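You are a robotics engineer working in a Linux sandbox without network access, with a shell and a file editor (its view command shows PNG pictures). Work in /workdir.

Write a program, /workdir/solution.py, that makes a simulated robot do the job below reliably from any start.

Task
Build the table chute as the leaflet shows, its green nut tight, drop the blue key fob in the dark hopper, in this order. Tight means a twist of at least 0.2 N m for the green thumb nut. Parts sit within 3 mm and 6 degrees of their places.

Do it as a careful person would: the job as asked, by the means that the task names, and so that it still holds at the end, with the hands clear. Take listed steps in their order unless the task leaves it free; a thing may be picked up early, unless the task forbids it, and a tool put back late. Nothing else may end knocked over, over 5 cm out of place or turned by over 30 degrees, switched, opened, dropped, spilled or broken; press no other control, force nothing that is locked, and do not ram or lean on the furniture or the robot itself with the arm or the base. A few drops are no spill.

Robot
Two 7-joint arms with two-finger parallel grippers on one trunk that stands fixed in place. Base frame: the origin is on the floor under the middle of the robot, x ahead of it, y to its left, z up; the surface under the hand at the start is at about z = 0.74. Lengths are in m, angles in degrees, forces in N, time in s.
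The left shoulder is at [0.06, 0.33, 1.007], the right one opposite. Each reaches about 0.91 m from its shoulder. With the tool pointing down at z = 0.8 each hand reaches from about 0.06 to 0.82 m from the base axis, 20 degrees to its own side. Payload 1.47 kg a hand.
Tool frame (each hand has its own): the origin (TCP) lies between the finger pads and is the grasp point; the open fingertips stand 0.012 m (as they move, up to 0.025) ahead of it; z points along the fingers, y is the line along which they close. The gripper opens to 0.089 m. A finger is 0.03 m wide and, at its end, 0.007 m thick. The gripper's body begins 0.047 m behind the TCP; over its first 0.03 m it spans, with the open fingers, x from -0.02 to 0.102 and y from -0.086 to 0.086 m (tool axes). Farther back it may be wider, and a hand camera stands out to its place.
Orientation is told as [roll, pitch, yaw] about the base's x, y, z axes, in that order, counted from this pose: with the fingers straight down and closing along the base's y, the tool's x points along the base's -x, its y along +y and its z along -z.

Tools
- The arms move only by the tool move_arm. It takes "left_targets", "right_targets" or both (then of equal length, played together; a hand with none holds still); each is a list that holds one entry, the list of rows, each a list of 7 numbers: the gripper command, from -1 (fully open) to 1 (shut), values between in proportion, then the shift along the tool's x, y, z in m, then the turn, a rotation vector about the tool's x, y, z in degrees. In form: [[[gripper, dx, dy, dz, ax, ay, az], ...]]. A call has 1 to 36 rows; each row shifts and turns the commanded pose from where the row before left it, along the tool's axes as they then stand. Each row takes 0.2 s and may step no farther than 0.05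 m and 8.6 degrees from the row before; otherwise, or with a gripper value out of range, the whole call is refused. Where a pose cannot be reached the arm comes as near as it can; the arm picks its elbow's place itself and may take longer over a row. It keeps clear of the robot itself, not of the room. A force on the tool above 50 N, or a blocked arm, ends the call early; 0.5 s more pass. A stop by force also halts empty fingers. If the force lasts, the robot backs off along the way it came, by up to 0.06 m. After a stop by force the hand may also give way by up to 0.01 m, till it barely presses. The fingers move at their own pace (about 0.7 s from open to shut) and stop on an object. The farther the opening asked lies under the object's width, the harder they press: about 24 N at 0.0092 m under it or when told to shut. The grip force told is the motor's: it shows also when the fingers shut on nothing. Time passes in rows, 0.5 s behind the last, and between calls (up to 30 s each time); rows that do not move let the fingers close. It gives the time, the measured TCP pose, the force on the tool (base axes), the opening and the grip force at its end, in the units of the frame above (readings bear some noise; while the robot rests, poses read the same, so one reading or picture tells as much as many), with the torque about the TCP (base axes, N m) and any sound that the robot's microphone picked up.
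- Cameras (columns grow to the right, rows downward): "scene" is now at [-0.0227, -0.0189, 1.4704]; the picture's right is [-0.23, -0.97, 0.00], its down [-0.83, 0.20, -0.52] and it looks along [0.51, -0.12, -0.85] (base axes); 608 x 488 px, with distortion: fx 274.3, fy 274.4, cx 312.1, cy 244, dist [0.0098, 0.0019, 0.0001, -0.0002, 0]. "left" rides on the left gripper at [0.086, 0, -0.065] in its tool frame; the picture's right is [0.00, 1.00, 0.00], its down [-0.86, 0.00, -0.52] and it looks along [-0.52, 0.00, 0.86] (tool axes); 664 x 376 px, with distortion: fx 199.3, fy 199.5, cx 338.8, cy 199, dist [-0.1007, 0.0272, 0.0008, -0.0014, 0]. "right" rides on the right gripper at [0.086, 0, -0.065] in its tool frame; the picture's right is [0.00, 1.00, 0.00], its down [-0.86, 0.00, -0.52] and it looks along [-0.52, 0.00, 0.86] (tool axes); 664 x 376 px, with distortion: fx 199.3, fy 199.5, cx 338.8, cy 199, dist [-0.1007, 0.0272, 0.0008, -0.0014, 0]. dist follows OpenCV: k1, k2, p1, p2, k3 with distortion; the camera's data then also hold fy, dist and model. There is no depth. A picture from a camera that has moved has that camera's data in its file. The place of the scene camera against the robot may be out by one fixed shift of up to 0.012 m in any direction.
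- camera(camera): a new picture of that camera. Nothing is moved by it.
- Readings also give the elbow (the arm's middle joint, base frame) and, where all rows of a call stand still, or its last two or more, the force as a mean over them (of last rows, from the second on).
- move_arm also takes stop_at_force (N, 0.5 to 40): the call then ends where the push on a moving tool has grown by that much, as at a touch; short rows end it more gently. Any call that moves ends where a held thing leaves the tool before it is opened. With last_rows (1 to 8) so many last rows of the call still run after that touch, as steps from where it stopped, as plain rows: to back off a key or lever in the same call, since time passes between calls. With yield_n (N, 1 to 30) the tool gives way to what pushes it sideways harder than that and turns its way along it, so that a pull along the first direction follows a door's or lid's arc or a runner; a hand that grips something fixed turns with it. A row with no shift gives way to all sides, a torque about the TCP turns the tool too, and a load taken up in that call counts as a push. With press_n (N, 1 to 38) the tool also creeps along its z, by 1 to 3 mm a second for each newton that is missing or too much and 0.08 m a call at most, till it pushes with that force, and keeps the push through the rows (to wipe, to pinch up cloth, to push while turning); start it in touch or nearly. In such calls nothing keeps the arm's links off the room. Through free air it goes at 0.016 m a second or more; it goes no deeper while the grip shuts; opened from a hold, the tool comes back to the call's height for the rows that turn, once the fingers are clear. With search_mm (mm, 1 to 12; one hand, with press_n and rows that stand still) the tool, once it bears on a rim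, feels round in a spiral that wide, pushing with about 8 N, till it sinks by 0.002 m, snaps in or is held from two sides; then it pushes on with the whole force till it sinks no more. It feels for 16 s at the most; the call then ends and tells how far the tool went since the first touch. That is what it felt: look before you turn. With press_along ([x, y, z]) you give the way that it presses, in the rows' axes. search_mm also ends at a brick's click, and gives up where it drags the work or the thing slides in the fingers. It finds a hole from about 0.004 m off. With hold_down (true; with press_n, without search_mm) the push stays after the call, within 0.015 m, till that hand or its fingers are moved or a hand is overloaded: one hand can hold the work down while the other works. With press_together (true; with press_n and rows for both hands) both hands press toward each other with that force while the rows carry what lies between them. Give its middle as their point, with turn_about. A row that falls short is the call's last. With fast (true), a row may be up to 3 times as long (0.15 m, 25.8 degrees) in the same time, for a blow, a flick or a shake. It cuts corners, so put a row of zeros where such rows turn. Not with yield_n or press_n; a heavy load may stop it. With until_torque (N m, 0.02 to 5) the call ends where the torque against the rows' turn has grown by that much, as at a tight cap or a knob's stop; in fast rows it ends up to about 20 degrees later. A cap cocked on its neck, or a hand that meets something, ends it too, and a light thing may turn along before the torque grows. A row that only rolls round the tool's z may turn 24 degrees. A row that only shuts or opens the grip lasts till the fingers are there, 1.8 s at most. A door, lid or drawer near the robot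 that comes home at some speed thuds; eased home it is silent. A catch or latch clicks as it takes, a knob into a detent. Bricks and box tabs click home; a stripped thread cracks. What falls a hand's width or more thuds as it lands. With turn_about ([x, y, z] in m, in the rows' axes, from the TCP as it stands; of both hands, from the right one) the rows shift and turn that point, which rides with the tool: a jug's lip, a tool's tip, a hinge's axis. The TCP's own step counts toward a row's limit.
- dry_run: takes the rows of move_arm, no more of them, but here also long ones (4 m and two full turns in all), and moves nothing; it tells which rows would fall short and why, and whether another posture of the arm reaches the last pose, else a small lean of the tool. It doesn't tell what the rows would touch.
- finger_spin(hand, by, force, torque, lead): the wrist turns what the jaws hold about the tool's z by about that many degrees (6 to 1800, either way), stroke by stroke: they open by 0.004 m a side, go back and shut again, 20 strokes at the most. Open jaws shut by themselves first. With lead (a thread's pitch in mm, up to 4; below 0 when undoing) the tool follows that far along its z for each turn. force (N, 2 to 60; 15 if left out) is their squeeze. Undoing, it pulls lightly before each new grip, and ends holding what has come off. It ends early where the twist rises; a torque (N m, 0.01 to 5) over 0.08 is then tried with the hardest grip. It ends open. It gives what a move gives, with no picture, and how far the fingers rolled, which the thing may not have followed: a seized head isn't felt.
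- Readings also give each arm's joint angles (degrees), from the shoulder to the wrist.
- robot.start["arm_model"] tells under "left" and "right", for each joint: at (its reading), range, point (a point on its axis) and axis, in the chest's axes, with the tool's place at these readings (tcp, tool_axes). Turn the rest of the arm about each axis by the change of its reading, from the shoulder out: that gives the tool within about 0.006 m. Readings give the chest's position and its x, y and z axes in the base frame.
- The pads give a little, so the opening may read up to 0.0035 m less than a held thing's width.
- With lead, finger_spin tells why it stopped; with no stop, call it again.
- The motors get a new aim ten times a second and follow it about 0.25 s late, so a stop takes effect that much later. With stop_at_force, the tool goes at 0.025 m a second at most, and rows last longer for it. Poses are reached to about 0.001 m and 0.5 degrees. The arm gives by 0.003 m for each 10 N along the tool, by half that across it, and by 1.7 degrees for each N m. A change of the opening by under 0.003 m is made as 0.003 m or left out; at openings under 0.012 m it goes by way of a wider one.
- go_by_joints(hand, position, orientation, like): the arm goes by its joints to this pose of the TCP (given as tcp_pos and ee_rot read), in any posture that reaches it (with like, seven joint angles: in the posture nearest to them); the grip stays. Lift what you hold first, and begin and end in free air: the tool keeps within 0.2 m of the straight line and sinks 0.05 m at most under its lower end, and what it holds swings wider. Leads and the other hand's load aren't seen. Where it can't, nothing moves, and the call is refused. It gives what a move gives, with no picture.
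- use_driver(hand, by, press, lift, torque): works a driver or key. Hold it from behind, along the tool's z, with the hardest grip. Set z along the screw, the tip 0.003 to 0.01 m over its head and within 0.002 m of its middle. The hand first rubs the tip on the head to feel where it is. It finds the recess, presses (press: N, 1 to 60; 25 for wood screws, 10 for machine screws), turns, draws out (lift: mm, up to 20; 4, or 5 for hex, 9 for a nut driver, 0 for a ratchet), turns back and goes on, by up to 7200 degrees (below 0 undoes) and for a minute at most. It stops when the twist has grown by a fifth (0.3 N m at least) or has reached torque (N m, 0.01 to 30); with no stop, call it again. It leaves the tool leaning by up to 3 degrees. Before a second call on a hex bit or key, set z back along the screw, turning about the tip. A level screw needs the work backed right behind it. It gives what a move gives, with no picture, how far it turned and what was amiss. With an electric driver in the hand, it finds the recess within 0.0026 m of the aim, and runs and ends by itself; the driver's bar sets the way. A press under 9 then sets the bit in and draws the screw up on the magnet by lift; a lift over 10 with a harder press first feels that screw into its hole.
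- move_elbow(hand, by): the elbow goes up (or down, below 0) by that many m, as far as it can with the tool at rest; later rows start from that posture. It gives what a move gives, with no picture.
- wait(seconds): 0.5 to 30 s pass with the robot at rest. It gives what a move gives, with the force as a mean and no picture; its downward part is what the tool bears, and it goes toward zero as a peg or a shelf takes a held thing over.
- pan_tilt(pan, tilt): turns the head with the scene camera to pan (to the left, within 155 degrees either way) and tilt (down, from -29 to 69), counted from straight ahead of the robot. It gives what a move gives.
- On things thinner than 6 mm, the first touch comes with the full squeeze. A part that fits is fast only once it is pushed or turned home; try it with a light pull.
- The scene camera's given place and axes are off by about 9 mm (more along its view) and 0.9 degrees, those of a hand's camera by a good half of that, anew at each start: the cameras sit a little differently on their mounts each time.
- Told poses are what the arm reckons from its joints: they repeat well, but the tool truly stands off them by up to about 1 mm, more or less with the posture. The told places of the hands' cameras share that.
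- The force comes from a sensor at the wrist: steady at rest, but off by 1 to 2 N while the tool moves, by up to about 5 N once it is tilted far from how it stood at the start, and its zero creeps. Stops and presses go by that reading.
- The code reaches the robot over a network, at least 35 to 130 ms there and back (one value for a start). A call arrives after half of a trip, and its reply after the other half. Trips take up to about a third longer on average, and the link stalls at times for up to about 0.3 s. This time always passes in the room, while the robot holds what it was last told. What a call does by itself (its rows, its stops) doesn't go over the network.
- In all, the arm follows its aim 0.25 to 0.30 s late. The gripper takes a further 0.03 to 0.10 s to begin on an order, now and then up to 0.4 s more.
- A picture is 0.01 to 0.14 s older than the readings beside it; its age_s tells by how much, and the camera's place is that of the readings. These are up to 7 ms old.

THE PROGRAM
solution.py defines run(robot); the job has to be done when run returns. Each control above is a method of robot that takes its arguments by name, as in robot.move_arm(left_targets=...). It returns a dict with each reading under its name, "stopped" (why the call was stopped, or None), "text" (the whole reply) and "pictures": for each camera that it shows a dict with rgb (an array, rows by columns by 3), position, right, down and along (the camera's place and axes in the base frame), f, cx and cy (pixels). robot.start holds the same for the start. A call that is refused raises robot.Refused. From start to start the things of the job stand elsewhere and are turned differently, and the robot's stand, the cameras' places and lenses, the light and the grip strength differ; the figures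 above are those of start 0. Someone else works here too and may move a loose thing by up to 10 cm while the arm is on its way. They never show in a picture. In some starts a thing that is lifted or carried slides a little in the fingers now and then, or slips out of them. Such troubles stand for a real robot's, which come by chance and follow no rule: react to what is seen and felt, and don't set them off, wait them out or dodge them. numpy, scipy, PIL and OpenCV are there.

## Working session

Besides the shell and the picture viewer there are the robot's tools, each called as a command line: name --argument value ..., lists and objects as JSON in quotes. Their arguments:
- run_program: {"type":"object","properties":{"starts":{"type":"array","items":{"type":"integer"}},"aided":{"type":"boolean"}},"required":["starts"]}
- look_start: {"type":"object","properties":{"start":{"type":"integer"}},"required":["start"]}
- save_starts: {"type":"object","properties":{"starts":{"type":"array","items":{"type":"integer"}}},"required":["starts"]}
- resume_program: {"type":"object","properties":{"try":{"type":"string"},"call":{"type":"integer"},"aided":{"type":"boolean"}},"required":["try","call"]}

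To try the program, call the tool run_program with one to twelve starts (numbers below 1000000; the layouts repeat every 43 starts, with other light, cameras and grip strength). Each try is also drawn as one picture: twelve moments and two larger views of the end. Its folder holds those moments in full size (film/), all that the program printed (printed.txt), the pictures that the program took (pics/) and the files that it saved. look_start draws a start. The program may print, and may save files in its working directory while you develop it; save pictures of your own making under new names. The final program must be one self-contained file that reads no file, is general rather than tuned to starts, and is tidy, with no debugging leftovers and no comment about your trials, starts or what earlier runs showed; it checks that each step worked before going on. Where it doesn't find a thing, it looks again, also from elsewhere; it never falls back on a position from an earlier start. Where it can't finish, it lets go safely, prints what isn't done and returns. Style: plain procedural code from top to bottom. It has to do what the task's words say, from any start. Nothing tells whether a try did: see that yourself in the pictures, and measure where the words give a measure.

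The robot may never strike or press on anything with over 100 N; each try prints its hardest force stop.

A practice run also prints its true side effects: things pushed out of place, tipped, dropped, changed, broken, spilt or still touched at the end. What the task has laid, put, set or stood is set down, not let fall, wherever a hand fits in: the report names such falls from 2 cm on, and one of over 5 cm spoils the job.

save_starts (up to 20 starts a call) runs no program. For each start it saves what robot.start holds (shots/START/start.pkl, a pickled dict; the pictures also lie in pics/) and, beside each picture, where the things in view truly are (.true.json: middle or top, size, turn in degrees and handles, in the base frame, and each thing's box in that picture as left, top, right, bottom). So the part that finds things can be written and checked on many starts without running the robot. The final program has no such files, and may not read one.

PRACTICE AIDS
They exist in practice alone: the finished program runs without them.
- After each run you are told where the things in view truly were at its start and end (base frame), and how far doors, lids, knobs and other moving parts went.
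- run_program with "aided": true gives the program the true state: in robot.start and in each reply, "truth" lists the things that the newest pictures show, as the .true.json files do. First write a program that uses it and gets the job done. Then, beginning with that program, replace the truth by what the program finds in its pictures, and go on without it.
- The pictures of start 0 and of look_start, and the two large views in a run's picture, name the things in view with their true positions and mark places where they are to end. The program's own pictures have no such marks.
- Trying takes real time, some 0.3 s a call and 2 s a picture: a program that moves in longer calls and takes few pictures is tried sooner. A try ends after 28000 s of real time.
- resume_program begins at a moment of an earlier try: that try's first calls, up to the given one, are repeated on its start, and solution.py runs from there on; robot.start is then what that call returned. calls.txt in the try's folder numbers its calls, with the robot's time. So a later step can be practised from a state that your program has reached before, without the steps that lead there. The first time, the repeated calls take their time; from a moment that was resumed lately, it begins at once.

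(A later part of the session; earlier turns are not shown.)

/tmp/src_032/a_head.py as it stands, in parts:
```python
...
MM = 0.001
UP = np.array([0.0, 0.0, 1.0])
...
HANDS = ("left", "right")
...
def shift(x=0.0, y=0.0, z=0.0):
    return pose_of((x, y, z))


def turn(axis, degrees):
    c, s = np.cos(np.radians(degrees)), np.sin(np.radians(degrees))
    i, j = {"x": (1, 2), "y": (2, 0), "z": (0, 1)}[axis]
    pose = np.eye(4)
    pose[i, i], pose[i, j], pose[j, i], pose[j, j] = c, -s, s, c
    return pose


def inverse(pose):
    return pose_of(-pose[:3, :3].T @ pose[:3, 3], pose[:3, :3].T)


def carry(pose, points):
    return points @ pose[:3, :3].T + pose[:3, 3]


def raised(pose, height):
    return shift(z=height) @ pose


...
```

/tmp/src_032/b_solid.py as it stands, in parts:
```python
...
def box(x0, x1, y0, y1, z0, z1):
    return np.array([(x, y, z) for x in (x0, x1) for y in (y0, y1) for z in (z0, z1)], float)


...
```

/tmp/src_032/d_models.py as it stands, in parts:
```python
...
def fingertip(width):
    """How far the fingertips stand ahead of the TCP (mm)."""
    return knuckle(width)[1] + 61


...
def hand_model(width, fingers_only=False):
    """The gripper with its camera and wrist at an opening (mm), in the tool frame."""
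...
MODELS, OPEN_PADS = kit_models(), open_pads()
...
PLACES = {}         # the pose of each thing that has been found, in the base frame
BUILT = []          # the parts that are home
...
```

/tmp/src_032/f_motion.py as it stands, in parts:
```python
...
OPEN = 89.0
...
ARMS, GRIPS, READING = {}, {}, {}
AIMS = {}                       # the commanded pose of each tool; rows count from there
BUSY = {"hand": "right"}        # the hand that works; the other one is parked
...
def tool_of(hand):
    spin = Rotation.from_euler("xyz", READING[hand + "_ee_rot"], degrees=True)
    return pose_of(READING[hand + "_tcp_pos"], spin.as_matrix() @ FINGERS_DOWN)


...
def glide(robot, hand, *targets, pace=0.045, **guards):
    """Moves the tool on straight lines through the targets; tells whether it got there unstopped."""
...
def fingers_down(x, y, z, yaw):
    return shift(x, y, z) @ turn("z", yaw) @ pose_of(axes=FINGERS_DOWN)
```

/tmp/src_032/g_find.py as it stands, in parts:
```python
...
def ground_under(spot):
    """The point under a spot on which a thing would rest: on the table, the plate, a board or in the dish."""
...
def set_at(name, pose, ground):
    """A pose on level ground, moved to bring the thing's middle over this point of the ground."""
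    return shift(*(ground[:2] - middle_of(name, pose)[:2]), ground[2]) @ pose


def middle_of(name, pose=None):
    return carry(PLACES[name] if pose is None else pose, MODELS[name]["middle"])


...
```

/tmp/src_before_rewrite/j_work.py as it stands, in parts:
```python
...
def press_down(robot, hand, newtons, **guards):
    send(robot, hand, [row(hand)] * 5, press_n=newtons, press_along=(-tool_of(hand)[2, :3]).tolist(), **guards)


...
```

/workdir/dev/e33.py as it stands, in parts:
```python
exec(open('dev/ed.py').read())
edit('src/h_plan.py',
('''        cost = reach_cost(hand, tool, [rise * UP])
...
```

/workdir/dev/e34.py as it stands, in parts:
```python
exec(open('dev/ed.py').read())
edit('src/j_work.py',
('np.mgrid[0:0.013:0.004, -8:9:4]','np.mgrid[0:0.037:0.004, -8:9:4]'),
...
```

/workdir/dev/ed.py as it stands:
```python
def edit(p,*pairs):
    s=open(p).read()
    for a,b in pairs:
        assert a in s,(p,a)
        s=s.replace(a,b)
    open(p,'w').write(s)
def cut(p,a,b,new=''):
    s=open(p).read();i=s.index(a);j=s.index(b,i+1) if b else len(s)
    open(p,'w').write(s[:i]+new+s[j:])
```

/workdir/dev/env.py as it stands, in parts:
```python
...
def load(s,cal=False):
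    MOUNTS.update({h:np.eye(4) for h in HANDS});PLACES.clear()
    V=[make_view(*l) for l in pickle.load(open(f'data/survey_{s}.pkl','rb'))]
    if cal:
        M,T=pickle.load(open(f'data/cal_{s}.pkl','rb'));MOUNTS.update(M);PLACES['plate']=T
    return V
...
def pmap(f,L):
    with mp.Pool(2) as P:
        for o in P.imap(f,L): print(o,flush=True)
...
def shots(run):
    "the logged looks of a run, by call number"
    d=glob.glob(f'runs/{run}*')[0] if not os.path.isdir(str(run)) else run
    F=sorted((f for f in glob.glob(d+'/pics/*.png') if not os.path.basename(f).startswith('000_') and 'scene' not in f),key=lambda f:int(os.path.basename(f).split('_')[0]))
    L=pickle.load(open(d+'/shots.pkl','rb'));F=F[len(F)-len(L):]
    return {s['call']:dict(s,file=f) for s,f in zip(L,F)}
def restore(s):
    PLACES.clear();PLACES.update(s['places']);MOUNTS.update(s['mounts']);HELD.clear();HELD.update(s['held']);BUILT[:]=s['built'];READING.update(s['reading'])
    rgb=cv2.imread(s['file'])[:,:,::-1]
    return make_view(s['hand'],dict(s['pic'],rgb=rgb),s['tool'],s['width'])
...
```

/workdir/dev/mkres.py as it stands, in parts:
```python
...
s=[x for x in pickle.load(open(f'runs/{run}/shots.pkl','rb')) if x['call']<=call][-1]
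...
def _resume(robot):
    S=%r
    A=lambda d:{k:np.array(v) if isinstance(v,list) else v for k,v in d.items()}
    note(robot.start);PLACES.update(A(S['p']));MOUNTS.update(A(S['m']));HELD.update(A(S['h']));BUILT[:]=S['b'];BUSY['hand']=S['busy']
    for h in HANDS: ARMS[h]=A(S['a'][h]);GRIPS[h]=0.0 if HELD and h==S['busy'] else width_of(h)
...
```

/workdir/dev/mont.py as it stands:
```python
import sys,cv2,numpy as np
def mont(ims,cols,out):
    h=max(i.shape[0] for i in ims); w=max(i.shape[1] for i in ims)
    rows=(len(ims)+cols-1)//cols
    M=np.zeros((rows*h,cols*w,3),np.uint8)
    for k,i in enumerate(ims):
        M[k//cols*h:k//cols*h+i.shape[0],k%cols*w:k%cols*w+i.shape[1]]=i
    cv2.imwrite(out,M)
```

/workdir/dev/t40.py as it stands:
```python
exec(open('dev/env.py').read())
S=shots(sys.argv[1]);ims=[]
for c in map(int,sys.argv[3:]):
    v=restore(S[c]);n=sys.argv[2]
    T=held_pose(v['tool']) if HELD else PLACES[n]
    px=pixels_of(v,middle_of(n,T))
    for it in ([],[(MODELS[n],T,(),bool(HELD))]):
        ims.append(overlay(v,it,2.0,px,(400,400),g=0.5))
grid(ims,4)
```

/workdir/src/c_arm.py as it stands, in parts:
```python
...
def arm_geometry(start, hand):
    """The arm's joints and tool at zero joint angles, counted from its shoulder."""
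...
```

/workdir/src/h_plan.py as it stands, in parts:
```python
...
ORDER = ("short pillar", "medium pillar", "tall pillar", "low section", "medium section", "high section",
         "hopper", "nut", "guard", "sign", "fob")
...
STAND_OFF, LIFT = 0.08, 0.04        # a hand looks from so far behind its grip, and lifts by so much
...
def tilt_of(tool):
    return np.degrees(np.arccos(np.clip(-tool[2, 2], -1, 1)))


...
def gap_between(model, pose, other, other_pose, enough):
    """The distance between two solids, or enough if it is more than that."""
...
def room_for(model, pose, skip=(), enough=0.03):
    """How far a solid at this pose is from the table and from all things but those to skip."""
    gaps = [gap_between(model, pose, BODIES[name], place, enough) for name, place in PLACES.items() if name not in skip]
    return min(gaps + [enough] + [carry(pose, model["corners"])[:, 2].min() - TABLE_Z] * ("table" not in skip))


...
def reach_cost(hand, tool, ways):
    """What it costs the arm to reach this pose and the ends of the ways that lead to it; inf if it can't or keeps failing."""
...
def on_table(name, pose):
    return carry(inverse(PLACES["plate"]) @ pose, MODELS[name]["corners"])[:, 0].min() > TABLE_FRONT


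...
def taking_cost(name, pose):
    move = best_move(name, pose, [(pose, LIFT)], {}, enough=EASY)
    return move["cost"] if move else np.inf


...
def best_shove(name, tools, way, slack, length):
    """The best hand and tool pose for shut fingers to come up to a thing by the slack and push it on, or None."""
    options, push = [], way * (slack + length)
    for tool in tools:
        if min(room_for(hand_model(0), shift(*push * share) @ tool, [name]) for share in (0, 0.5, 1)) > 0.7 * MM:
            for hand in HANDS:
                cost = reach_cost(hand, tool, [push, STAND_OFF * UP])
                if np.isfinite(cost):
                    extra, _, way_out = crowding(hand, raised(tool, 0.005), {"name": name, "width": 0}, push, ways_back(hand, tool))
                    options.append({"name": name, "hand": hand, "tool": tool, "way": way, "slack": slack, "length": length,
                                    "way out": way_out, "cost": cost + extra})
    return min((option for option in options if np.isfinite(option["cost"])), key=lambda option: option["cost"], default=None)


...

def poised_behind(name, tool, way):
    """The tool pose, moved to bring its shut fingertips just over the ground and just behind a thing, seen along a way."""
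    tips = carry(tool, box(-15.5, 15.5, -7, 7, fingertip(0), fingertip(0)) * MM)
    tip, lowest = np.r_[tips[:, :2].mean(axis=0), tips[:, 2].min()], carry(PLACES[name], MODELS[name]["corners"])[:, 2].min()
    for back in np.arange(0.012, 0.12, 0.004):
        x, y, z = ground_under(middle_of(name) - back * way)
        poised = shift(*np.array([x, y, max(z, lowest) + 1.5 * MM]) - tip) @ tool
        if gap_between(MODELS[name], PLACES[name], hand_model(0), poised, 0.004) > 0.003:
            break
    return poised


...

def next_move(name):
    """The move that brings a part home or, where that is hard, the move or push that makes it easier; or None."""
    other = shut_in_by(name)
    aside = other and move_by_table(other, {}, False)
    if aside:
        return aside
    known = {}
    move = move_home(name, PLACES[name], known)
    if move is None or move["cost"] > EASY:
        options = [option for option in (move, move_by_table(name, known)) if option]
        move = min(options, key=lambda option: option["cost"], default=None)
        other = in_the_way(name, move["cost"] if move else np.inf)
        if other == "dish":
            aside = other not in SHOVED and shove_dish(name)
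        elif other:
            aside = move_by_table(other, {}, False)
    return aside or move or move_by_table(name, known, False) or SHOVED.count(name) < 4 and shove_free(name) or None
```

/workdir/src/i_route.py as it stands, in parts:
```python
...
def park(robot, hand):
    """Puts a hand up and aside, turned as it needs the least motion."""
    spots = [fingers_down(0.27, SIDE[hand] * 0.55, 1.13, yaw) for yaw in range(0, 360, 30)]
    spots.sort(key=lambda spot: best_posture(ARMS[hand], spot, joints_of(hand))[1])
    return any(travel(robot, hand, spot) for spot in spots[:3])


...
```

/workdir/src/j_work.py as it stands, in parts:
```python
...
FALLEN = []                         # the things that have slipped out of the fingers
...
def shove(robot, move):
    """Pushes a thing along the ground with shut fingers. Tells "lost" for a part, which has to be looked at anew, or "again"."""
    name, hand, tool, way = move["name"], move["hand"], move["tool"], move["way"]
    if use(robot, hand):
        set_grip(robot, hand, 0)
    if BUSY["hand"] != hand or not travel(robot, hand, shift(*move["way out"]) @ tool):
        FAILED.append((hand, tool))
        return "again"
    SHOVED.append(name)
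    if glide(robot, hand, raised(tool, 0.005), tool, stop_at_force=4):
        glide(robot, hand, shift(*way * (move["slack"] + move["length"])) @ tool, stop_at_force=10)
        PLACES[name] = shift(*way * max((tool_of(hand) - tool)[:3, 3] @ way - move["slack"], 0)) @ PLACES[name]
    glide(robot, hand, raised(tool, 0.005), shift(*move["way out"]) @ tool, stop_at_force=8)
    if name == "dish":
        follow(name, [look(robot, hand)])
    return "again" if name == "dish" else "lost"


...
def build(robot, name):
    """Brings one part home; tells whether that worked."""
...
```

```bash
cd /workdir; d=runs/035_start1034; awk '$1>=76 && $1<=150' $d/dev.txt | grep -v "go_by_joints\|\.look" | cut -c1-200 | head -80; cat dev/env.py
```

```text
  76  164.8    = follow True  medium pillar[ 0.2 -1.3  0.   0.   0.   7.7] sup 0.78 
  76  164.8  = take again  
  76  164.8  = next_move <medium pillar left c0.3 w20 tilt 0/0 cam -94/-90 open 40/40>  cpu2
  76  164.8  take  <medium pillar left c0.3 w20 tilt 0/0 cam -94/-90 open 40/40>
  77  164.8    .move_arm l 1   [544.  246.4 916.4] F [-0.1 -0.3  0. ]  w40.0   
  78  167.6    .move_arm l 2 {'stop_at_force': 6}  [543.5 245.1 916.3] F [ 0.2 -0.1  0. ]  w40.0   
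  79  168.6    = follow True  medium pillar[ 0.3 -1.1  0.   0.   0.  -4.1] sup 0.76 
  80  168.6    .move_arm l 3 {'stop_at_force': 5}  [544.1 243.9 876.4] F [ 0.4 -0.1  0.1]  w40.0   
  81  171.1    = follow True  medium pillar[ 0.1  0.8  0.  -0.  -0.   1.6] sup 0.86 
  82  171.1    .move_arm l 3 {'stop_at_force': 5}  [544.4 244.9 836.1] F [ 0.1 -0.2 -0.1]  w40.0   
  83  173.6    .move_arm l 1   [544.4 244.9 836.1] F [-0.1  0.   0. ]  w20.0   
  84  174.6    .move_arm l 2 {'stop_at_force': 15}  [543.7 245.  876.6] F [ 0.1  0.1 -0.5]  w20.0   
  85  177.0    .move_arm l 1   [543.6 245.  876.3] F [ 0.   0.  -0.7]  w20.0   
  85  177.8  = take held  
  85  177.8  put  <medium pillar left c0.3 w20 tilt 0/0 cam 0/-90 open 40/40>
  86  177.8    .move_arm l 5   [ 543.3  244.7 1036.7] F [-0.1 -0.1 -0.7]  w20.0   
  88  182.7    .move_arm l 7   [490.5 -53.1 908. ] F [ 0.1  0.  -0.8]  w20.0   
  89  185.5    .move_arm l 2 {'stop_at_force': 6}  [490.3 -52.6 868.3] F [-0.1 -1.  -0.8]  w20.0   
  90  187.9    .move_arm l 1   [490.3 -52.6 868.3] F [-0.3 -1.3 -0.7]  w20.0   
  91  188.7    = has_slid False  held[ 0.1 -0.3 -0.   0.  -0.  -0. ] 
  91  188.7    = plate_offset [-0.1 -0.9  0. ] y-0  
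  92  188.7      .move_arm l 2 {'stop_at_force': 4}  [490.1 -53.9 862.4] F [ 0.   0.2 -0.7]  w20.0   
  93  190.4      .move_arm l 11 {'stop_at_force': 4}  [490.1 -53.4 858.2] F [-0.2  0.4 -0.1]  w20.0 row 4: touch  
  94  191.7      .move_arm l 5 {'press_n': 7}  [490.4 -53.5 858.1] F [-2.3  2.4  6.5]  w20.0   
  95  193.4      .move_arm l 5 {'press_n': 12, 'search_mm': 4}  [489.6 -51.1 856.3] F [-0.5 -4.   7. ]  w20.0   {'the left tool went since the first touch': [-0.001, 0.0025, -0.0017]}
  95  210.2    = feel_home False seated-aim [-0.6  1.9 18.2] seated-global [-0.7  1.  18.2] 
  96  210.2    .move_arm l 2 {'stop_at_force': 15}  [488.6 -48.2 865.8] F [ 0.7 -4.  -1.9]  w20.0   
  96  211.6    = goal_for_held <medium pillar left c0.1 w20 tilt 0/0 cam -0/90 open 40/40>  
  97  211.6    .move_arm l 5   [ 487.9  -45.  1023.8] F [-0.2  0.1 -0.6]  w20.0   
  99  218.4    .move_arm l 5   [491.2 -53.  908.5] F [-0.1  0.4 -0.8]  w20.0   
 100  220.0    .move_arm l 2 {'stop_at_force': 6}  [491.3 -53.3 876.3] F [ 0.2 -0.1  0.6]  w20.0 row 2: touch  
 101  222.3    .move_arm l 6   [ 490.6  -52.6 1067.9] F [ 0.2  0.1 -0.5]  w20.0   
 102  224.1    .move_arm l 1   [ 490.6  -52.6 1067.5] F [ 0.2  0.  -0.6]  w20.0   
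 103  224.9    = has_slid False  held[ 1.1  0.1  0.   0.  -0.  -0. ] 
 103  224.9    = goal_for_held <medium pillar left c0.1 w20 tilt 0/0 cam -0/180 open 40/40>  
 104  224.9    .move_arm l 2   [ 490.6  -52.5 1107.8] F [-0.2 -0.1 -0.6]  w20.0   
 106  233.4    .move_arm l 3   [491.7 -52.5 908.1] F [-0.1  0.  -0.6]  w20.0   
 107  234.6    .move_arm l 2 {'stop_at_force': 6}  [492.1 -52.8 878.4] F [0.  0.1 0.2]  w20.0 row 1: touch  
 108  236.9    .move_arm l 4   [491.6 -52.6 988.3] F [ 0.  -0.2 -0.6]  w20.0   
 109  238.4    .move_arm l 1   [491.6 -52.5 987.8] F [ 0.  -0.1 -0.6]  w20.0   
 110  239.2    = has_slid False  held[ 0.7  0.3  0.  -0.  -0.   0. ] 
 110  239.2    = goal_for_held <medium pillar left c0.1 w20 tilt 0/0 cam -0/-135 open 40/40> TABLE [360.7  85.3 740. ]  
 112  242.0    .move_arm l 2 {'stop_at_force': 6}  [362.4  86.4 851.6] F [ 0.2 -0.2  0.3]  w20.0 row 2: touch  
 113  244.6    .move_arm l 2   [362.7  87.1 889.4] F [ 0.   0.2 -0.5]  w20.0   
 114  245.6    .move_arm l 1   [362.7  87.1 889.2] F [-0.1  0.1 -0.6]  w20.0   
 115  246.4    = has_slid False  held[-0.3 -0.1 -0.  -0.   0.   0. ] 
 115  246.4    = goal_for_held <medium pillar left c0.1 w20 tilt 0/0 cam -0/45 open 40/40> TABLE [360.7  85.3 740. ]  
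 116  246.4    .move_arm l 3   [362.8  87.5 969. ] F [ 0.2  0.  -0.6]  w20.0   
 118  253.1    .move_arm l 3   [359.5  83.9 890.1] F [ 0.1 -0.1 -0.6]  w20.0   
 119  254.3    .move_arm l 2 {'stop_at_force': 6}  [359.6  84.  851.7] F [ 0.1 -0.1  0.4]  w20.0 row 2: touch  
 120  256.9    .move_arm l 4   [359.6  84.1 969.9] F [ 0.   0.1 -0.4]  w20.0   
 121  258.3    .move_arm l 1   [359.5  84.1 969.7] F [-0.1  0.2 -0.5]  w20.0   
 122  259.1    = has_slid False  held[-0.2 -0.1 -0.   0.   0.  -0. ] 
 123  259.1    .move_arm l 7 {'stop_at_force': 4}  [359.6  83.8 852.3] F [0.  0.2 0.5]  w20.0 row 4: touch  
 124  265.3    .move_arm l 2   [359.5  83.9 852.3] F [0.  0.  0.2]  w20.0   
 125  266.3    .move_arm l 1   [359.5  83.9 852.2] F [ 0.   0.  -0.1]  w32.1   
 126  267.3    .move_arm l 3 {'stop_at_force': 8}  [359.2  84.1 932.4] F [ 0.  -0.1  0. ]  w32.1   
 126  271.4  = put lost  cpu6
 126  271.4  search_for  medium pillar
 127  271.4      .move_arm l 1   [359.2  84.  932.5] F [0.1 0.1 0. ]  w88.8   
 135  282.0      = follow True  low section[-0.  -0.5 -0.   0.  -0.  -0.3] sup 0.73 
 135  282.0      = follow True  high section[ 0.5  0.1 -0.   0.  -0.  -0. ] sup 0.63 
 135  282.0      = follow True  medium section[ 0.2 -0.6 -0.   0.   0.   0.1] sup 0.70 
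 135  282.0        = follow True  pillar board[-0.5 -1.3  0.  -0.   0.  -0.2] sup 0.79 
 135  282.0      = find_again True  cpu24
 135  282.0    = search_near True true [0 0 0] tilt None err [363.9  89.1 791. ] tilt 0 cpu25
 135  282.0  = search_for True  cpu25
 135  282.0  = next_move <medium pillar left c0.3 w20 tilt 0/0 cam -44/-0 open 40/40>  cpu2
 135  282.0  take  <medium pillar left c0.3 w20 tilt 0/0 cam -44/-0 open 40/40>
 136  282.0    .move_arm l 1   [292.5  71.9 959.9] F [ 0.1 -0.1 -0.2]  w39.6   
 138  313.6    = follow True  medium pillar[ 0.2  0.1 -0.   0.  -0.  -1.4] sup 0.85 
 139  313.6    .move_arm l 3 {'stop_at_force': 5}  [364.4  88.8 870.5] F [ 0.  -0.2 -0.1]  w39.6   
 140  316.1    = follow True  medium pillar[ 0.2 -0.1 -0.   0.  -0.   0.6] sup 0.88 
 141  316.1    .move_arm l 3 {'stop_at_force': 5}  [364.6  89.  830.2] F [ 0.3 -0.2 -0.1]  w39.6   
 142  318.7    .move_arm l 1   [364.6  89.  830.3] F [ 0.2 -0.2  0.2]  w20.0   
 143  319.9    .move_arm l 2 {'stop_at_force': 15}  [364.5  89.3 870.4] F [ 0.   0.  -0.6]  w20.0   
 144  322.3    .move_arm l 1   [364.4  89.4 870.3] F [ 0.1 -0.1 -0.7]  w20.0   
 144  323.1  = take held  
 144  323.1  put  <medium pillar left c0.3 w20 tilt 0/0 cam -90/-0 open 40/40>
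 145  323.1    .move_arm l 3   [364.2  89.  950.5] F [ 0.3 -0.1 -0.7]  w20.0   
import sys,os,pickle,time,glob,json
os.environ.setdefault('OMP_NUM_THREADS','1');os.environ.setdefault('OPENBLAS_NUM_THREADS','1')
sys.path.insert(0,'/workdir/dev')
for _f in sorted(glob.glob('/workdir/src/*.py')): exec(compile(open(_f).read(),_f,'exec'))
from mont import mont
np.set_printoptions(precision=3,suppress=True,linewidth=170)
cv2.setNumThreads(1)
def truth(s):
    D={}
    for f in glob.glob(f'/workdir/shots/{s%43}/pics/*.true.json'):
        for t in json.load(open(f))['things']: D[t['name']+('T' if 'top' in t else '')]=t
    return D
def overlay(v,items,z=1.0,c=None,size=None,flip=True,g=0.7):
    H,W=v['image'].shape[:2];size=size or (int(W*z),int(H*z));c=(W/2,H/2) if c is None else c;s=-z if flip else z
    A=np.array([[s,0,size[0]/2-s*c[0]],[0,s,size[1]/2-s*c[1]]])
    im=cv2.warpAffine((255*(np.clip(v['image'][:,:,::-1],0,255)/255.)**g).astype(np.uint8),A,size,flags=cv2.INTER_CUBIC)
    for it in items:
        m,T=it[:2];_,px,_,_=visible_edges(v,m,T,*it[2:])
        for q in px: cv2.circle(im,tuple(int(x*16) for x in A@np.r_[q,1]),10,(0,0,255),-1,cv2.LINE_AA,4)
    return im
import multiprocessing as mp
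plates=pickle.load(open('dev/plates.pkl','rb'))
def load(s,cal=False):
    MOUNTS.update({h:np.eye(4) for h in HANDS});PLACES.clear()
    V=[make_view(*l) for l in pickle.load(open(f'data/survey_{s}.pkl','rb'))]
    if cal:
        M,T=pickle.load(open(f'data/cal_{s}.pkl','rb'));MOUNTS.update(M);PLACES['plate']=T
    return V
SS=sorted(int(f.split('_')[1][:-4]) for f in glob.glob('data/survey_*'))
TN={"short pillar":"short pillar","medium pillar":"medium pillar","tall pillar":"tall pillar","low section":"low slide section","medium section":"medium slide section","high section":"high-walled slide section","hopper":"dark hopper","nut":"green thumb nut","guard":"orange dish guard","sign":"green sign","fob":"blue key fob","dish":"clear dish","print board":"print board","pillar board":"pillar board","leaflet":"chute leaflet"}
def err(s,n,T):
    t=truth(s).get(TN.get(n))
    if t is None: return '?'
    return '%s %d'%(','.join(map(str,((carry(T,MODELS[n]['middle'])-t['centre'])*1000).round().astype(int))),(heading(T)-t['yaw']+180)%360-180)
def pmap(f,L):
    with mp.Pool(2) as P:
        for o in P.imap(f,L): print(o,flush=True)
def true_scene(s):
    "PLACES from the truth files, else from the survey"
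    st=pickle.load(open(f'shots/{s}/start.pkl','rb'))
    for h in HANDS: ARMS[h]=arm_geometry(st,h);GRIPS[h]=OPEN
    note(st);PLACES.clear()
    if os.path.exists(f'data/pl_{s}.pkl'): PLACES.update(pickle.load(open(f'data/pl_{s}.pkl','rb')))
    else: return False
    return True
def desc(m,pose):
    if m is None: return 'NONE'
    if 'way' in m: return 'SHOVE %s c%.1f'%(m['name'],m['cost'])
    a,b=pose@m['hold'],m['goal']@m['hold']
    return '%s c%.1f w%.0f tilt %.0f/%.0f cam %.0f/%.0f open %.0f/%.0f'%(m['hand'][0],m['cost'],m['width'],tilt_of(a),tilt_of(b),heading(a),heading(b),m['coming'][0],m['going'][0])+('' if m.get('home',1) else ' TABLE %s'%m['goal'][:3,3].round(2))
def shots(run):
    "the logged looks of a run, by call number"
    d=glob.glob(f'runs/{run}*')[0] if not os.path.isdir(str(run)) else run
    F=sorted((f for f in glob.glob(d+'/pics/*.png') if not os.path.basename(f).startswith('000_') and 'scene' not in f),key=lambda f:int(os.path.basename(f).split('_')[0]))
    L=pickle.load(open(d+'/shots.pkl','rb'));F=F[len(F)-len(L):]
    return {s['call']:dict(s,file=f) for s,f in zip(L,F)}
def restore(s):
    PLACES.clear();PLACES.update(s['places']);MOUNTS.update(s['mounts']);HELD.clear();HELD.update(s['held']);BUILT[:]=s['built'];READING.update(s['reading'])
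    rgb=cv2.imread(s['file'])[:,:,::-1]
    return make_view(s['hand'],dict(s['pic'],rgb=rgb),s['tool'],s['width'])
def grid(ims,n,path='view/a.png'):
    while len(ims)%n: ims.append(ims[0]*0)
    cv2.imwrite(path,np.vstack([np.hstack(ims[k:k+n]) for k in range(0,len(ims),n)]))
```

```bash
cd /workdir; cat > dev/t48.py <<'E'
from env import *
S=shots('035_start1034');st=pickle.load(open('shots/%d/start.pkl'%(1034%43),'rb'))
for h in HANDS: ARMS[h]=arm_geometry(st,h);GRIPS[h]=OPEN
v=restore(S[342]);print({n:(carry(inverse(PLACES['plate']),middle_of(n))*1000).round() for n in PLACES})
P=PLACES['plate']
def go(xy):
    PLACES['nut']=P@shift(xy[0]*MM,xy[1]*MM,8*MM);name='nut';place=PLACES[name];out=[]
    least = min(room_for(MODELS[name], raised(place, 0.002), [name, "table"]), MM) - MM
    for yaw in range(0,360,30):
        way=turn("z", yaw)[:3, 0]
        for length in np.arange(0.01, 0.061, 0.01):
            end = shift(*way * length) @ place
            if room_for(MODELS[name], raised(end, 0.002), [name, "table"]) < least: break
            if round(length / 0.01) % 2 == 0:
                sh=None
                for tilt in (0, 25, 45, 60):
                    tools = [turn("z", yaw) @ turn("y", tilt) @ fingers_down(0, 0, 0, roll) for yaw in range(0, 360, 30) for roll in range(0, 360 if tilt else 1, 90)]
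                    sh = best_shove(name, [poised_behind(name, tool, way) for tool in tools], way, 0.005, length)
                    if sh: break
                out.append('%s yaw %d len %.2f take %.1f shove %s'%(xy,yaw,length,taking_cost(name,end),sh and '%s %.1f tilt %d'%(sh['hand'],sh['cost'],tilt)))
    return '\n'.join(out)
pmap(go,[(27.5,171),(27.6,210)])
E
time python3 dev/t48.py; python3 dev/t40.py 035_start1034 nut 333 336 339 342
```

```text
{'plate': array([ 12.,  83., 122.]), 'leaflet': array([295., -64., 138.]), 'print board': array([-167.,  -82.,   11.]), 'fob': array([-161.,   -7.,   15.]), 'sign': array([-172., -150.,   23.]), 'pillar board': array([ 53., 460.,  11.]), 'guard': array([ -82., -199.,    4.]), 'dish': array([-0., -0., 57.]), 'short pillar': array([ 0., 95., 41.]), 'medium pillar': array([  0., 162.,  59.]), 'tall pillar': array([  0., 229.,  80.]), 'low section': array([ 0., 88., 94.]), 'medium section': array([  0., 155., 134.]), 'high section': array([  0., 224., 180.]), 'hopper': array([ 28., 228., 244.]), 'nut': array([ 27., 210.,  14.])}
(27.5, 171) yaw 0 len 0.02 take 6.4 shove None
(27.5, 171) yaw 0 len 0.04 take 5.7 shove None
(27.5, 171) yaw 0 len 0.06 take 9.4 shove None
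(27.5, 171) yaw 30 len 0.02 take inf shove None
(27.5, 171) yaw 30 len 0.04 take 18.6 shove None
(27.5, 171) yaw 30 len 0.06 take 33.6 shove None
(27.5, 171) yaw 60 len 0.02 take inf shove None
(27.5, 171) yaw 60 len 0.04 take inf shove None
(27.5, 171) yaw 60 len 0.06 take inf shove None
(27.5, 171) yaw 90 len 0.02 take inf shove right 5.3 tilt 45
(27.5, 171) yaw 90 len 0.04 take inf shove right 6.3 tilt 45
(27.5, 171) yaw 90 len 0.06 take inf shove None
(27.5, 171) yaw 270 len 0.02 take inf shove None
(27.5, 171) yaw 270 len 0.04 take inf shove None
(27.5, 171) yaw 270 len 0.06 take inf shove None
(27.5, 171) yaw 300 len 0.02 take inf shove None
(27.5, 171) yaw 300 len 0.04 take inf shove None
(27.5, 171) yaw 300 len 0.06 take 5.9 shove None
(27.5, 171) yaw 330 len 0.02 take 7.7 shove None
(27.5, 171) yaw 330 len 0.04 take 5.8 shove None
(27.5, 171) yaw 330 len 0.06 take 2.4 shove None
(27.6, 210) yaw 0 len 0.02 take inf shove None
(27.6, 210) yaw 30 len 0.02 take inf shove None
(27.6, 210) yaw 60 len 0.02 take inf shove None
(27.6, 210) yaw 60 len 0.04 take 28.1 shove None
(27.6, 210) yaw 60 len 0.06 take 5.3 shove None
(27.6, 210) yaw 90 len 0.02 take inf shove None
(27.6, 210) yaw 90 len 0.04 take 11.0 shove None
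(27.6, 210) yaw 90 len 0.06 take 5.2 shove None
(27.6, 210) yaw 240 len 0.02 take inf shove None
(27.6, 210) yaw 270 len 0.02 take inf shove None
(27.6, 210) yaw 270 len 0.04 take inf shove None
(27.6, 210) yaw 270 len 0.06 take inf shove None
(27.6, 210) yaw 300 len 0.02 take inf shove None
(27.6, 210) yaw 300 len 0.04 take 6.4 shove None
(27.6, 210) yaw 300 len 0.06 take 5.7 shove None
(27.6, 210) yaw 330 len 0.02 take inf shove None
(27.6, 210) yaw 330 len 0.04 take 20.9 shove None
(27.6, 210) yaw 330 len 0.06 take 7.0 shove None
real	2m44.641s
user	4m51.949s
sys	0m0.227s
```

```bash
cd /workdir; cat dev/ed.py dev/mkres.py; cp -r src /tmp/src_035; python3 - <<'E'
p='src/h_plan.py'; s=open(p).read()
old=s[s.index('def poised_behind'):s.index('def next_move')]
new='''def tips_of(tool):
    return carry(tool, box(-15.5, 15.5, -7, 7, fingertip(0), fingertip(0)) * MM)


def poised_behind(name, tool, way):
    """The tool pose, moved to bring its shut fingertips just over the ground and just behind a thing, seen along a way."""
    tips = tips_of(tool)
    tip, lowest = np.r_[tips[:, :2].mean(axis=0), tips[:, 2].min()], carry(PLACES[name], MODELS[name]["corners"])[:, 2].min()
    for back in np.arange(0.012, 0.12, 0.004):
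        x, y, z = ground_under(middle_of(name) - back * way)
        poised = shift(*np.array([x, y, max(z, lowest) + 1.5 * MM]) - tip) @ tool
        if gap_between(MODELS[name], PLACES[name], hand_model(0), poised, 0.004) > 0.003:
            break
    return poised


def poised_on(name, tool, way):
    """The tool pose, moved to bring the lowest edge of its shut fingertips onto a flat thing, a little ahead of its middle."""
    tips, corners = tips_of(tool), carry(PLACES[name], MODELS[name]["corners"])
    edge = tips[tips[:, 2] < tips[:, 2].min() + MM].mean(axis=0)
    spot = middle_of(name) + 0.15 * np.ptp(corners @ way) * way
    return shift(*np.r_[spot[:2], corners[:, 2].max()] - edge) @ tool


def shove_free(name):
    """The push or drag that brings a part out to where it can be gripped or, failing that, farther from the chute; or None."""
    place, runs = PLACES[name], []
    least = min(room_for(MODELS[name], raised(place, 0.002), [name, "table"]), MM) - MM
    flat = np.ptp(carry(place, MODELS[name]["corners"])[:, 2]) < 0.022
    for way in (turn("z", yaw)[:3, 0] for yaw in range(0, 360, 30)):
        for length in np.arange(0.01, 0.061, 0.01):
            end = shift(*way * length) @ place
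            if room_for(MODELS[name], raised(end, 0.002), [name, "table"]) < least or not (on_table(name, end) or way[0] > 0.4):
                break
            if round(length / 0.01) % 2 == 0:
                off_chute = abs(carry(inverse(PLACES["plate"]), middle_of(name, end))[0])
                runs.append((min(taking_cost(name, end), 30) - 40 * min(off_chute, 0.12) - 40 * length, length, way))
    for _, length, way in sorted(runs, key=lambda entry: entry[0]):
        for poised, slack in [(poised_behind, 0.005)] + [(poised_on, 0)] * int(flat):
            for tilt in (0, 25, 45, 60):
                tools = [turn("z", yaw) @ turn("y", tilt) @ fingers_down(0, 0, 0, roll)
                         for yaw in range(0, 360, 30) for roll in range(0, 360 if tilt else 1, 90)]
                shove = best_shove(name, [poised(name, tool, way) for tool in tools], way, slack, length)
                if shove:
                    return shove
    return None


'''
open(p,'w').write(s.replace(old,new))
E
cat > dev/t49.py <<'E'
from env import *
import sys
S=shots('035_start1034');st=pickle.load(open('shots/%d/start.pkl'%(1034%43),'rb'))
for h in HANDS: ARMS[h]=arm_geometry(st,h);GRIPS[h]=OPEN
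v=restore(S[342]);P=PLACES['plate']
def go(xy):
    name='nut';PLACES[name]=P@shift(xy[0]*MM,xy[1]*MM,8*MM);out=str(xy);t=time.time()
    if room_for(MODELS[name],raised(PLACES[name],0.002),[name,'table'])<0: return out+' blocked'
    for k in range(4):
        c=taking_cost(name,PLACES[name]);out+=' take %.1f'%c
        if c<25: break
        sh=shove_free(name)
        if not sh: out+=' NONE';break
        out+=' %s %s c%.1f tilt %.0f head %.0f by %s'%('push' if sh['slack'] else 'drag',sh['hand'][0],sh['cost'],tilt_of(sh['tool']),np.degrees(np.arctan2(sh['tool'][1,2],sh['tool'][0,2])),(sh['way']*sh['length']*1000).round())
        PLACES[name]=shift(*sh['way']*sh['length'])@PLACES[name]
    return out+' cpu %.0f'%(time.time()-t)
pmap(go,eval(sys.argv[1]))
E
time python3 dev/t49.py "[(27.5,171),(27.6,210),(0,128.5),(0,195),(15,195),(-15,195),(28,95),(28,130),(28,229),(50,228),(45,200),(60,205),(-28,162),(-28,195),(-28,229),(-28,130)]"
```

```text
def edit(p,*pairs):
    s=open(p).read()
    for a,b in pairs:
        assert a in s,(p,a)
        s=s.replace(a,b)
    open(p,'w').write(s)
def cut(p,a,b,new=''):
    s=open(p).read();i=s.index(a);j=s.index(b,i+1) if b else len(s)
    open(p,'w').write(s[:i]+new+s[j:])
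"mkres.py RUN SHOTCALL BODY : builds solution.py with the state of that logged look, for resume_program"
import sys,pickle,base64,subprocess
exec(open('dev/env.py').read())
run,call,body=sys.argv[1],int(sys.argv[2]),sys.argv[3]
s=[x for x in pickle.load(open(f'runs/{run}/shots.pkl','rb')) if x['call']<=call][-1]
st=pickle.load(open('shots/%d/start.pkl'%(int(run.split('start')[1].split('_')[0])%43),'rb'))
L=lambda d:{k:np.asarray(v).tolist() if isinstance(v,np.ndarray) else v for k,v in d.items()}
state=dict(p=L(s['places']),m=L(s['mounts']),h=L(s['held']),b=s['built'],busy=s['hand'],a={h:L(arm_geometry(st,h)) for h in HANDS})
open('/tmp/res.py','w').write('''
def _resume(robot):
    S=%r
    A=lambda d:{k:np.array(v) if isinstance(v,list) else v for k,v in d.items()}
    note(robot.start);PLACES.update(A(S['p']));MOUNTS.update(A(S['m']));HELD.update(A(S['h']));BUILT[:]=S['b'];BUSY['hand']=S['busy']
    for h in HANDS: ARMS[h]=A(S['a'][h]);GRIPS[h]=0.0 if HELD and h==S['busy'] else width_of(h)
'''%state+open(body).read())
subprocess.run(['./mk.sh','/tmp/res.py'])
(27.5, 171) take inf push r c6.3 tilt 45 head 150 by [ 0. 40.  0.] take inf drag l c5.7 tilt 60 head -120 by [30. 52.  0.] take 8.9 cpu 324
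(27.6, 210) take inf drag l c5.8 tilt 60 head -120 by [30. 52.  0.] take 5.3 cpu 123
(0, 128.5) take inf NONE cpu 46
(0, 195) take inf push l c9.0 tilt 45 head -0 by [20.  0.  0.] take inf NONE cpu 219
(15, 195) take inf NONE cpu 114
(-15, 195) take inf drag r c6.1 tilt 45 head -30 by [-35.  20.   0.] take 6.8 cpu 50
(28, 95) take inf NONE cpu 135
Still running in the background as job /tmp/bash_jobs.1000/df4df2da90d0 (pid 13927).
```

```bash
cd /workdir; sleep 240; cat /tmp/bash_jobs.1000/df4df2da90d0/stdout | tail -12; kill -- -$(cat /tmp/bash_jobs.1000/df4df2da90d0/pid); cat > dev/t50.py <<'E'
from env import *
import sys,collections
S=shots('035_start1034');st=pickle.load(open('shots/%d/start.pkl'%(1034%43),'rb'))
for h in HANDS: ARMS[h]=arm_geometry(st,h);GRIPS[h]=OPEN
v=restore(S[342]);P=PLACES['plate']
def go(a):
    xy,yaw=a
    name='nut';PLACES[name]=P@shift(xy[0]*MM,xy[1]*MM,8*MM);out=[str(a)];way=turn('z',yaw)[:3,0]
    for off in (0,0.003,0.006):
      C=collections.Counter();ok=[]
      for tilt in (15,25,35,45,55,65):
        for y in range(0,360,15):
            for roll in range(0,360,30):
                tool=shift(*way*off)@poised_on(name,turn('z',y)@turn('y',tilt)@fingers_down(0,0,0,roll),way)
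                if min(room_for(hand_model(0), shift(*way*0.03*share) @ tool, [name]) for share in (0, 0.5, 1))<0.7*MM: C['room']+=1;continue
                if not any(np.isfinite(reach_cost(h,tool,[way*0.03,STAND_OFF*UP])) for h in HANDS): C['reach']+=1;continue
                sh=best_shove(name,[tool],way,0,0.03)
                if sh: ok.append((round(sh['cost'],1),sh['hand'][0],tilt,y,roll))
                else: C['crowd']+=1
      out.append('  off %s %s %d %s'%(off,dict(C),len(ok),sorted(ok)[:8]))
    return '\n'.join(out).replace('np.float64','')
pmap(go,eval(sys.argv[1]))
E
time python3 dev/t50.py "[((27.5,171),0),((28,95),0),((15,195),0),((0,128.5),180),((0,195),180),((0,128.5),0)]"
```

```text
'''%state+open(body).read())
subprocess.run(['./mk.sh','/tmp/res.py'])
(27.5, 171) take inf push r c6.3 tilt 45 head 150 by [ 0. 40.  0.] take inf drag l c5.7 tilt 60 head -120 by [30. 52.  0.] take 8.9 cpu 324
(27.6, 210) take inf drag l c5.8 tilt 60 head -120 by [30. 52.  0.] take 5.3 cpu 123
(0, 128.5) take inf NONE cpu 46
(0, 195) take inf push l c9.0 tilt 45 head -0 by [20.  0.  0.] take inf NONE cpu 219
(15, 195) take inf NONE cpu 114
(-15, 195) take inf drag r c6.1 tilt 45 head -30 by [-35.  20.   0.] take 6.8 cpu 50
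(28, 95) take inf NONE cpu 135
(28, 130) take inf push r c4.0 tilt 45 head 150 by [-20.   0.   0.] take inf NONE cpu 310
(28, 229) take inf drag l c7.7 tilt 60 head -90 by [52. 30.  0.] take 10.6 cpu 126
(50, 228) take inf drag l c3.6 tilt 45 head -90 by [ 0. 60.  0.] take 3.9 cpu 128
((27.5, 171), 0)
  off 0 {'room': 1721, 'reach': 6} 1 [((5.3), 'r', 55, 315, 270)]
  off 0.003 {'room': 1704, 'reach': 11, 'crowd': 12} 1 [((4.4), 'r', 55, 315, 270)]
  off 0.006 {'room': 1695, 'reach': 16, 'crowd': 4} 13 [((4.0), 'r', 55, 315, 270), ((4.1), 'r', 45, 330, 270), ((5.8), 'r', 55, 315, 300), ((6.2), 'r', 55, 315, 210), ((6.4), 'r', 45, 315, 270), ((6.4), 'r', 55, 315, 30), ((8.0), 'r', 65, 300, 300), ((8.3), 'r', 45, 330, 180)]
((28, 95), 0)
  off 0 {'room': 1706, 'reach': 18, 'crowd': 4} 0 []
  off 0.003 {'room': 1693, 'reach': 26, 'crowd': 9} 0 []
  off 0.006 {'room': 1676, 'reach': 35, 'crowd': 17} 0 []
((15, 195), 0)
  off 0 {'room': 1728} 0 []
  off 0.003 {'room': 1728} 0 []
  off 0.006 {'room': 1724, 'crowd': 4} 0 []
((0, 128.5), 180)
  off 0 {'room': 1726, 'crowd': 2} 0 []
  off 0.003 {'room': 1725, 'crowd': 3} 0 []
  off 0.006 {'room': 1720, 'crowd': 8} 0 []
((0, 195), 180)
  off 0 {'room': 1708, 'crowd': 12} 8 [((7.2), 'l', 55, 180, 180), ((8.6), 'l', 65, 180, 0), ((9.0), 'r', 55, 165, 90), ((9.0), 'r', 55, 165, 270), ((9.9), 'r', 55, 150, 90), ((9.9), 'r', 55, 150, 270), ((14.8), 'r', 65, 165, 0), ((15.1), 'r', 55, 165, 180)]
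  off 0.003 {'room': 1702, 'crowd': 17} 9 [((6.3), 'r', 55, 150, 90), ((6.3), 'r', 55, 150, 270), ((7.2), 'l', 55, 180, 180), ((8.6), 'l', 65, 180, 0), ((9.2), 'r', 55, 165, 90), ((9.2), 'r', 55, 165, 270), ((10.7), 'l', 55, 165, 180), ((11.5), 'r', 65, 165, 0)]
  off 0.006 {'room': 1691, 'crowd': 20} 17 [((5.8), 'r', 55, 150, 90), ((5.8), 'r', 55, 150, 270), ((7.2), 'l', 55, 180, 180), ((7.3), 'l', 65, 180, 90), ((7.3), 'l', 65, 180, 270), ((8.6), 'l', 65, 180, 0), ((9.1), 'r', 55, 165, 180), ((9.5), 'r', 55, 165, 90)]
((0, 128.5), 0)
  off 0 {'room': 1727, 'reach': 1} 0 []
  off 0.003 {'room': 1727, 'reach': 1} 0 []
  off 0.006 {'room': 1725, 'reach': 3} 0 []
real	3m49.479s
user	6m51.319s
sys	0m0.373s
```

```bash
cd /workdir; python3 - <<'E'
import sys;sys.path.insert(0,'dev')
from ed import *
edit('src/h_plan.py',
("0.15 * np.ptp(corners @ way) * way","0.2 * np.ptp(corners @ way) * way"),
("""        if min(room_for(hand_model(0), shift(*push * share) @ tool, [name]) for share in (0, 0.5, 1)) > 0.7 * MM:""",
"""        if all(room_for(hand_model(0), shift(*push * share) @ tool, [name], MM) > 0.7 * MM for share in (0, 1, 0.5)):"""),
("""            for tilt in (0, 25, 45, 60):
                tools = [turn("z", yaw) @ turn("y", tilt) @ fingers_down(0, 0, 0, roll)
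                         for yaw in range(0, 360, 30) for roll in range(0, 360 if tilt else 1, 90)]""",
"""            for tilt in (0, 25, 45, 55, 65):
                tools = [turn("z", yaw) @ turn("y", tilt) @ fingers_down(0, 0, 0, roll)
                         for yaw in range(0, 360, 15) for roll in range(0, 360 if tilt else 1, 90)]"""),
('''"""The best hand and tool pose for shut fingers to come up to a thing by the slack and push it on, or None."""''',
'''"""The best hand and tool pose for shut fingers to come up to a thing by the slack and push it on, or None.

    With no slack they stand on top of it and drag it.
    """'''))
edit('src/j_work.py',
('''    if glide(robot, hand, raised(tool, 0.005), tool, stop_at_force=4):
''','''    if not move["slack"]:
        glide(robot, hand, raised(tool, 0.005), stop_at_force=4)
        glide(robot, hand, raised(tool, -0.006), pace=0.003, stop_at_force=3)
        press_down(robot, hand, 4, shift(*way * move["length"]) @ AIMS[hand])
        tool = tool_of(hand)
        PLACES[name] = shift(*way * move["length"]) @ PLACES[name]
    elif glide(robot, hand, raised(tool, 0.005), tool, stop_at_force=4):
'''))
E
sed -n '/^def shove(/,/^# ---/p' src/j_work.py
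```

```text
def shove(robot, move):
    """Pushes a thing along the ground with shut fingers. Tells "lost" for a part, which has to be looked at anew, or "again"."""
    name, hand, tool, way = move["name"], move["hand"], move["tool"], move["way"]
    if use(robot, hand):
        set_grip(robot, hand, 0)
    if BUSY["hand"] != hand or not travel(robot, hand, shift(*move["way out"]) @ tool):
        FAILED.append((hand, tool))
        return "again"
    SHOVED.append(name)
    if not move["slack"]:
        glide(robot, hand, raised(tool, 0.005), stop_at_force=4)
        glide(robot, hand, raised(tool, -0.006), pace=0.003, stop_at_force=3)
        press_down(robot, hand, 4, shift(*way * move["length"]) @ AIMS[hand])
        tool = tool_of(hand)
        PLACES[name] = shift(*way * move["length"]) @ PLACES[name]
    elif glide(robot, hand, raised(tool, 0.005), tool, stop_at_force=4):
        glide(robot, hand, shift(*way * (move["slack"] + move["length"])) @ tool, stop_at_force=10)
        PLACES[name] = shift(*way * max((tool_of(hand) - tool)[:3, 3] @ way - move["slack"], 0)) @ PLACES[name]
    glide(robot, hand, raised(tool, 0.005), shift(*move["way out"]) @ tool, stop_at_force=8)
    if name == "dish":
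        follow(name, [look(robot, hand)])
    return "again" if name == "dish" else "lost"


# ---------------------------------------------------------------- the job
```

```bash
cd /workdir; python3 - <<'E'
import sys;sys.path.insert(0,'dev')
from ed import *
edit('src/h_plan.py',("corners[:, 2].max()] - edge) @ tool","corners[:, 2].max() + MM] - edge) @ tool"),
("shut fingertips onto a flat thing, a little ahead","shut fingertips just over a flat thing, a little ahead"))
cut('src/j_work.py','    if not move["slack"]:\n','        PLACES[name] = shift(*way * max(','''    if glide(robot, hand, raised(tool, 0.005), tool, stop_at_force=4):
        if not move["slack"]:
            press_down(robot, hand, 5)
        glide(robot, hand, shift(*way * (move["slack"] + move["length"])) @ AIMS[hand], stop_at_force=10)
''')
edit('src/j_work.py',('"""Pushes a thing along the ground with shut fingers. Tells "lost" for a part, which has to be looked at anew, or "again"."""','"""Pushes or drags a thing with shut fingers. Tells "lost" for a part, which has to be looked at anew, or "again"."""'))
E
sed -n '/^def shove(/,/^# ---/p' src/j_work.py
grep -n "^31[6-9]\|^32[01]" runs/035_start1034/calls.txt | cut -c1-150
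cat > /tmp/body.py <<'E'
def run(robot):
    _resume(robot)
    for h in HANDS: AIMS[h]=tool_of(h)
    PLACES['nut']=set_at('nut',np.eye(4),np.array([0.5173,-0.0448,0.748]));FALLEN.append('nut')
    for name in ORDER[len(BUILT):]:
        if not build(robot,name): print('not done',name);break
        BUILT.append(name)
    park(robot,BUSY['hand'])
E
python3 dev/mkres.py 035_start1034 319 /tmp/body.py
```

```text
def shove(robot, move):
    """Pushes or drags a thing with shut fingers. Tells "lost" for a part, which has to be looked at anew, or "again"."""
    name, hand, tool, way = move["name"], move["hand"], move["tool"], move["way"]
    if use(robot, hand):
        set_grip(robot, hand, 0)
    if BUSY["hand"] != hand or not travel(robot, hand, shift(*move["way out"]) @ tool):
        FAILED.append((hand, tool))
        return "again"
    SHOVED.append(name)
    if glide(robot, hand, raised(tool, 0.005), tool, stop_at_force=4):
        if not move["slack"]:
            press_down(robot, hand, 5)
        glide(robot, hand, shift(*way * (move["slack"] + move["length"])) @ AIMS[hand], stop_at_force=10)
        PLACES[name] = shift(*way * max((tool_of(hand) - tool)[:3, 3] @ way - move["slack"], 0)) @ PLACES[name]
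    glide(robot, hand, raised(tool, 0.005), shift(*move["way out"]) @ tool, stop_at_force=8)
    if name == "dish":
        follow(name, [look(robot, hand)])
    return "again" if name == "dish" else "lost"


# ---------------------------------------------------------------- the job
316:316 619.9 s camera
317:317 622.4 s go_by_joints
318:318 624.8 s move_arm
319:319 624.9 s camera
320:320 656.3 s move_arm
321:321 658.5 s move_arm
2285 solution.py
```

resume_program --try "035_start1034" --call 319 --aided true

```text
start 1034: the program ran to its end; ended at 1305 s after 301 calls; force stops 0; side effects: none; picture: runs/036_start1034/film.png
truly, at the start (base frame, m): short pillar middle [0.713, 0.242, 0.773], turned 147.0 degrees; low slide section middle [0.455, 0.1, 0.774], turned -97.0 degrees; medium pillar middle [0.543, 0.244, 0.797], turned -97.0 degrees; medium slide section middle [0.364, 0.187, 0.777], turned -88.0 degrees; tall pillar middle [0.551, 0.304, 0.818], turned -97.0 degrees; high-walled slide section middle [0.317, -0.003, 0.781], turned 5.0 degrees; dark hopper middle [0.564, -0.415, 0.762], turned -108.0 degrees; green sign middle [0.317, -0.366, 0.763], turned -95.0 degrees; orange dish guard middle [0.408, -0.414, 0.745], turned 87.0 degrees; green thumb nut middle [0.545, -0.516, 0.747], turned 119.0 degrees; blue key fob middle [0.329, -0.224, 0.755], turned -95.0 degrees; dark hopper top [0.537, -0.406, 0.754], turned -108.0 degrees; clear dish middle [0.49, -0.216, 0.772], turned -90.0 degrees; print board middle [0.323, -0.298, 0.751], turned -95.0 degrees
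truly, at the end (base frame, m): short pillar middle [0.49, -0.121, 0.781], turned -90.0 degrees; low slide section middle [0.491, -0.128, 0.834], turned -90.0 degrees; medium pillar middle [0.49, -0.054, 0.799], turned 90.0 degrees; medium slide section middle [0.491, -0.061, 0.873], turned -90.0 degrees; tall pillar middle [0.49, 0.013, 0.82], turned 0.0 degrees; high-walled slide section middle [0.49, 0.008, 0.92], turned -90.0 degrees; dark hopper middle [0.519, 0.013, 0.984], turned -90.0 degrees; green sign middle [0.442, -0.053, 0.765], turned 90.0 degrees; orange dish guard middle [0.49, -0.296, 0.793], turned 180.0 degrees; green thumb nut middle [0.572, 0.012, 0.983], turned -36.0 degrees; blue key fob middle [0.513, -0.189, 0.756], turned -58.0 degrees; dark hopper top [0.49, 0.013, 0.976], turned -90.0 degrees
```

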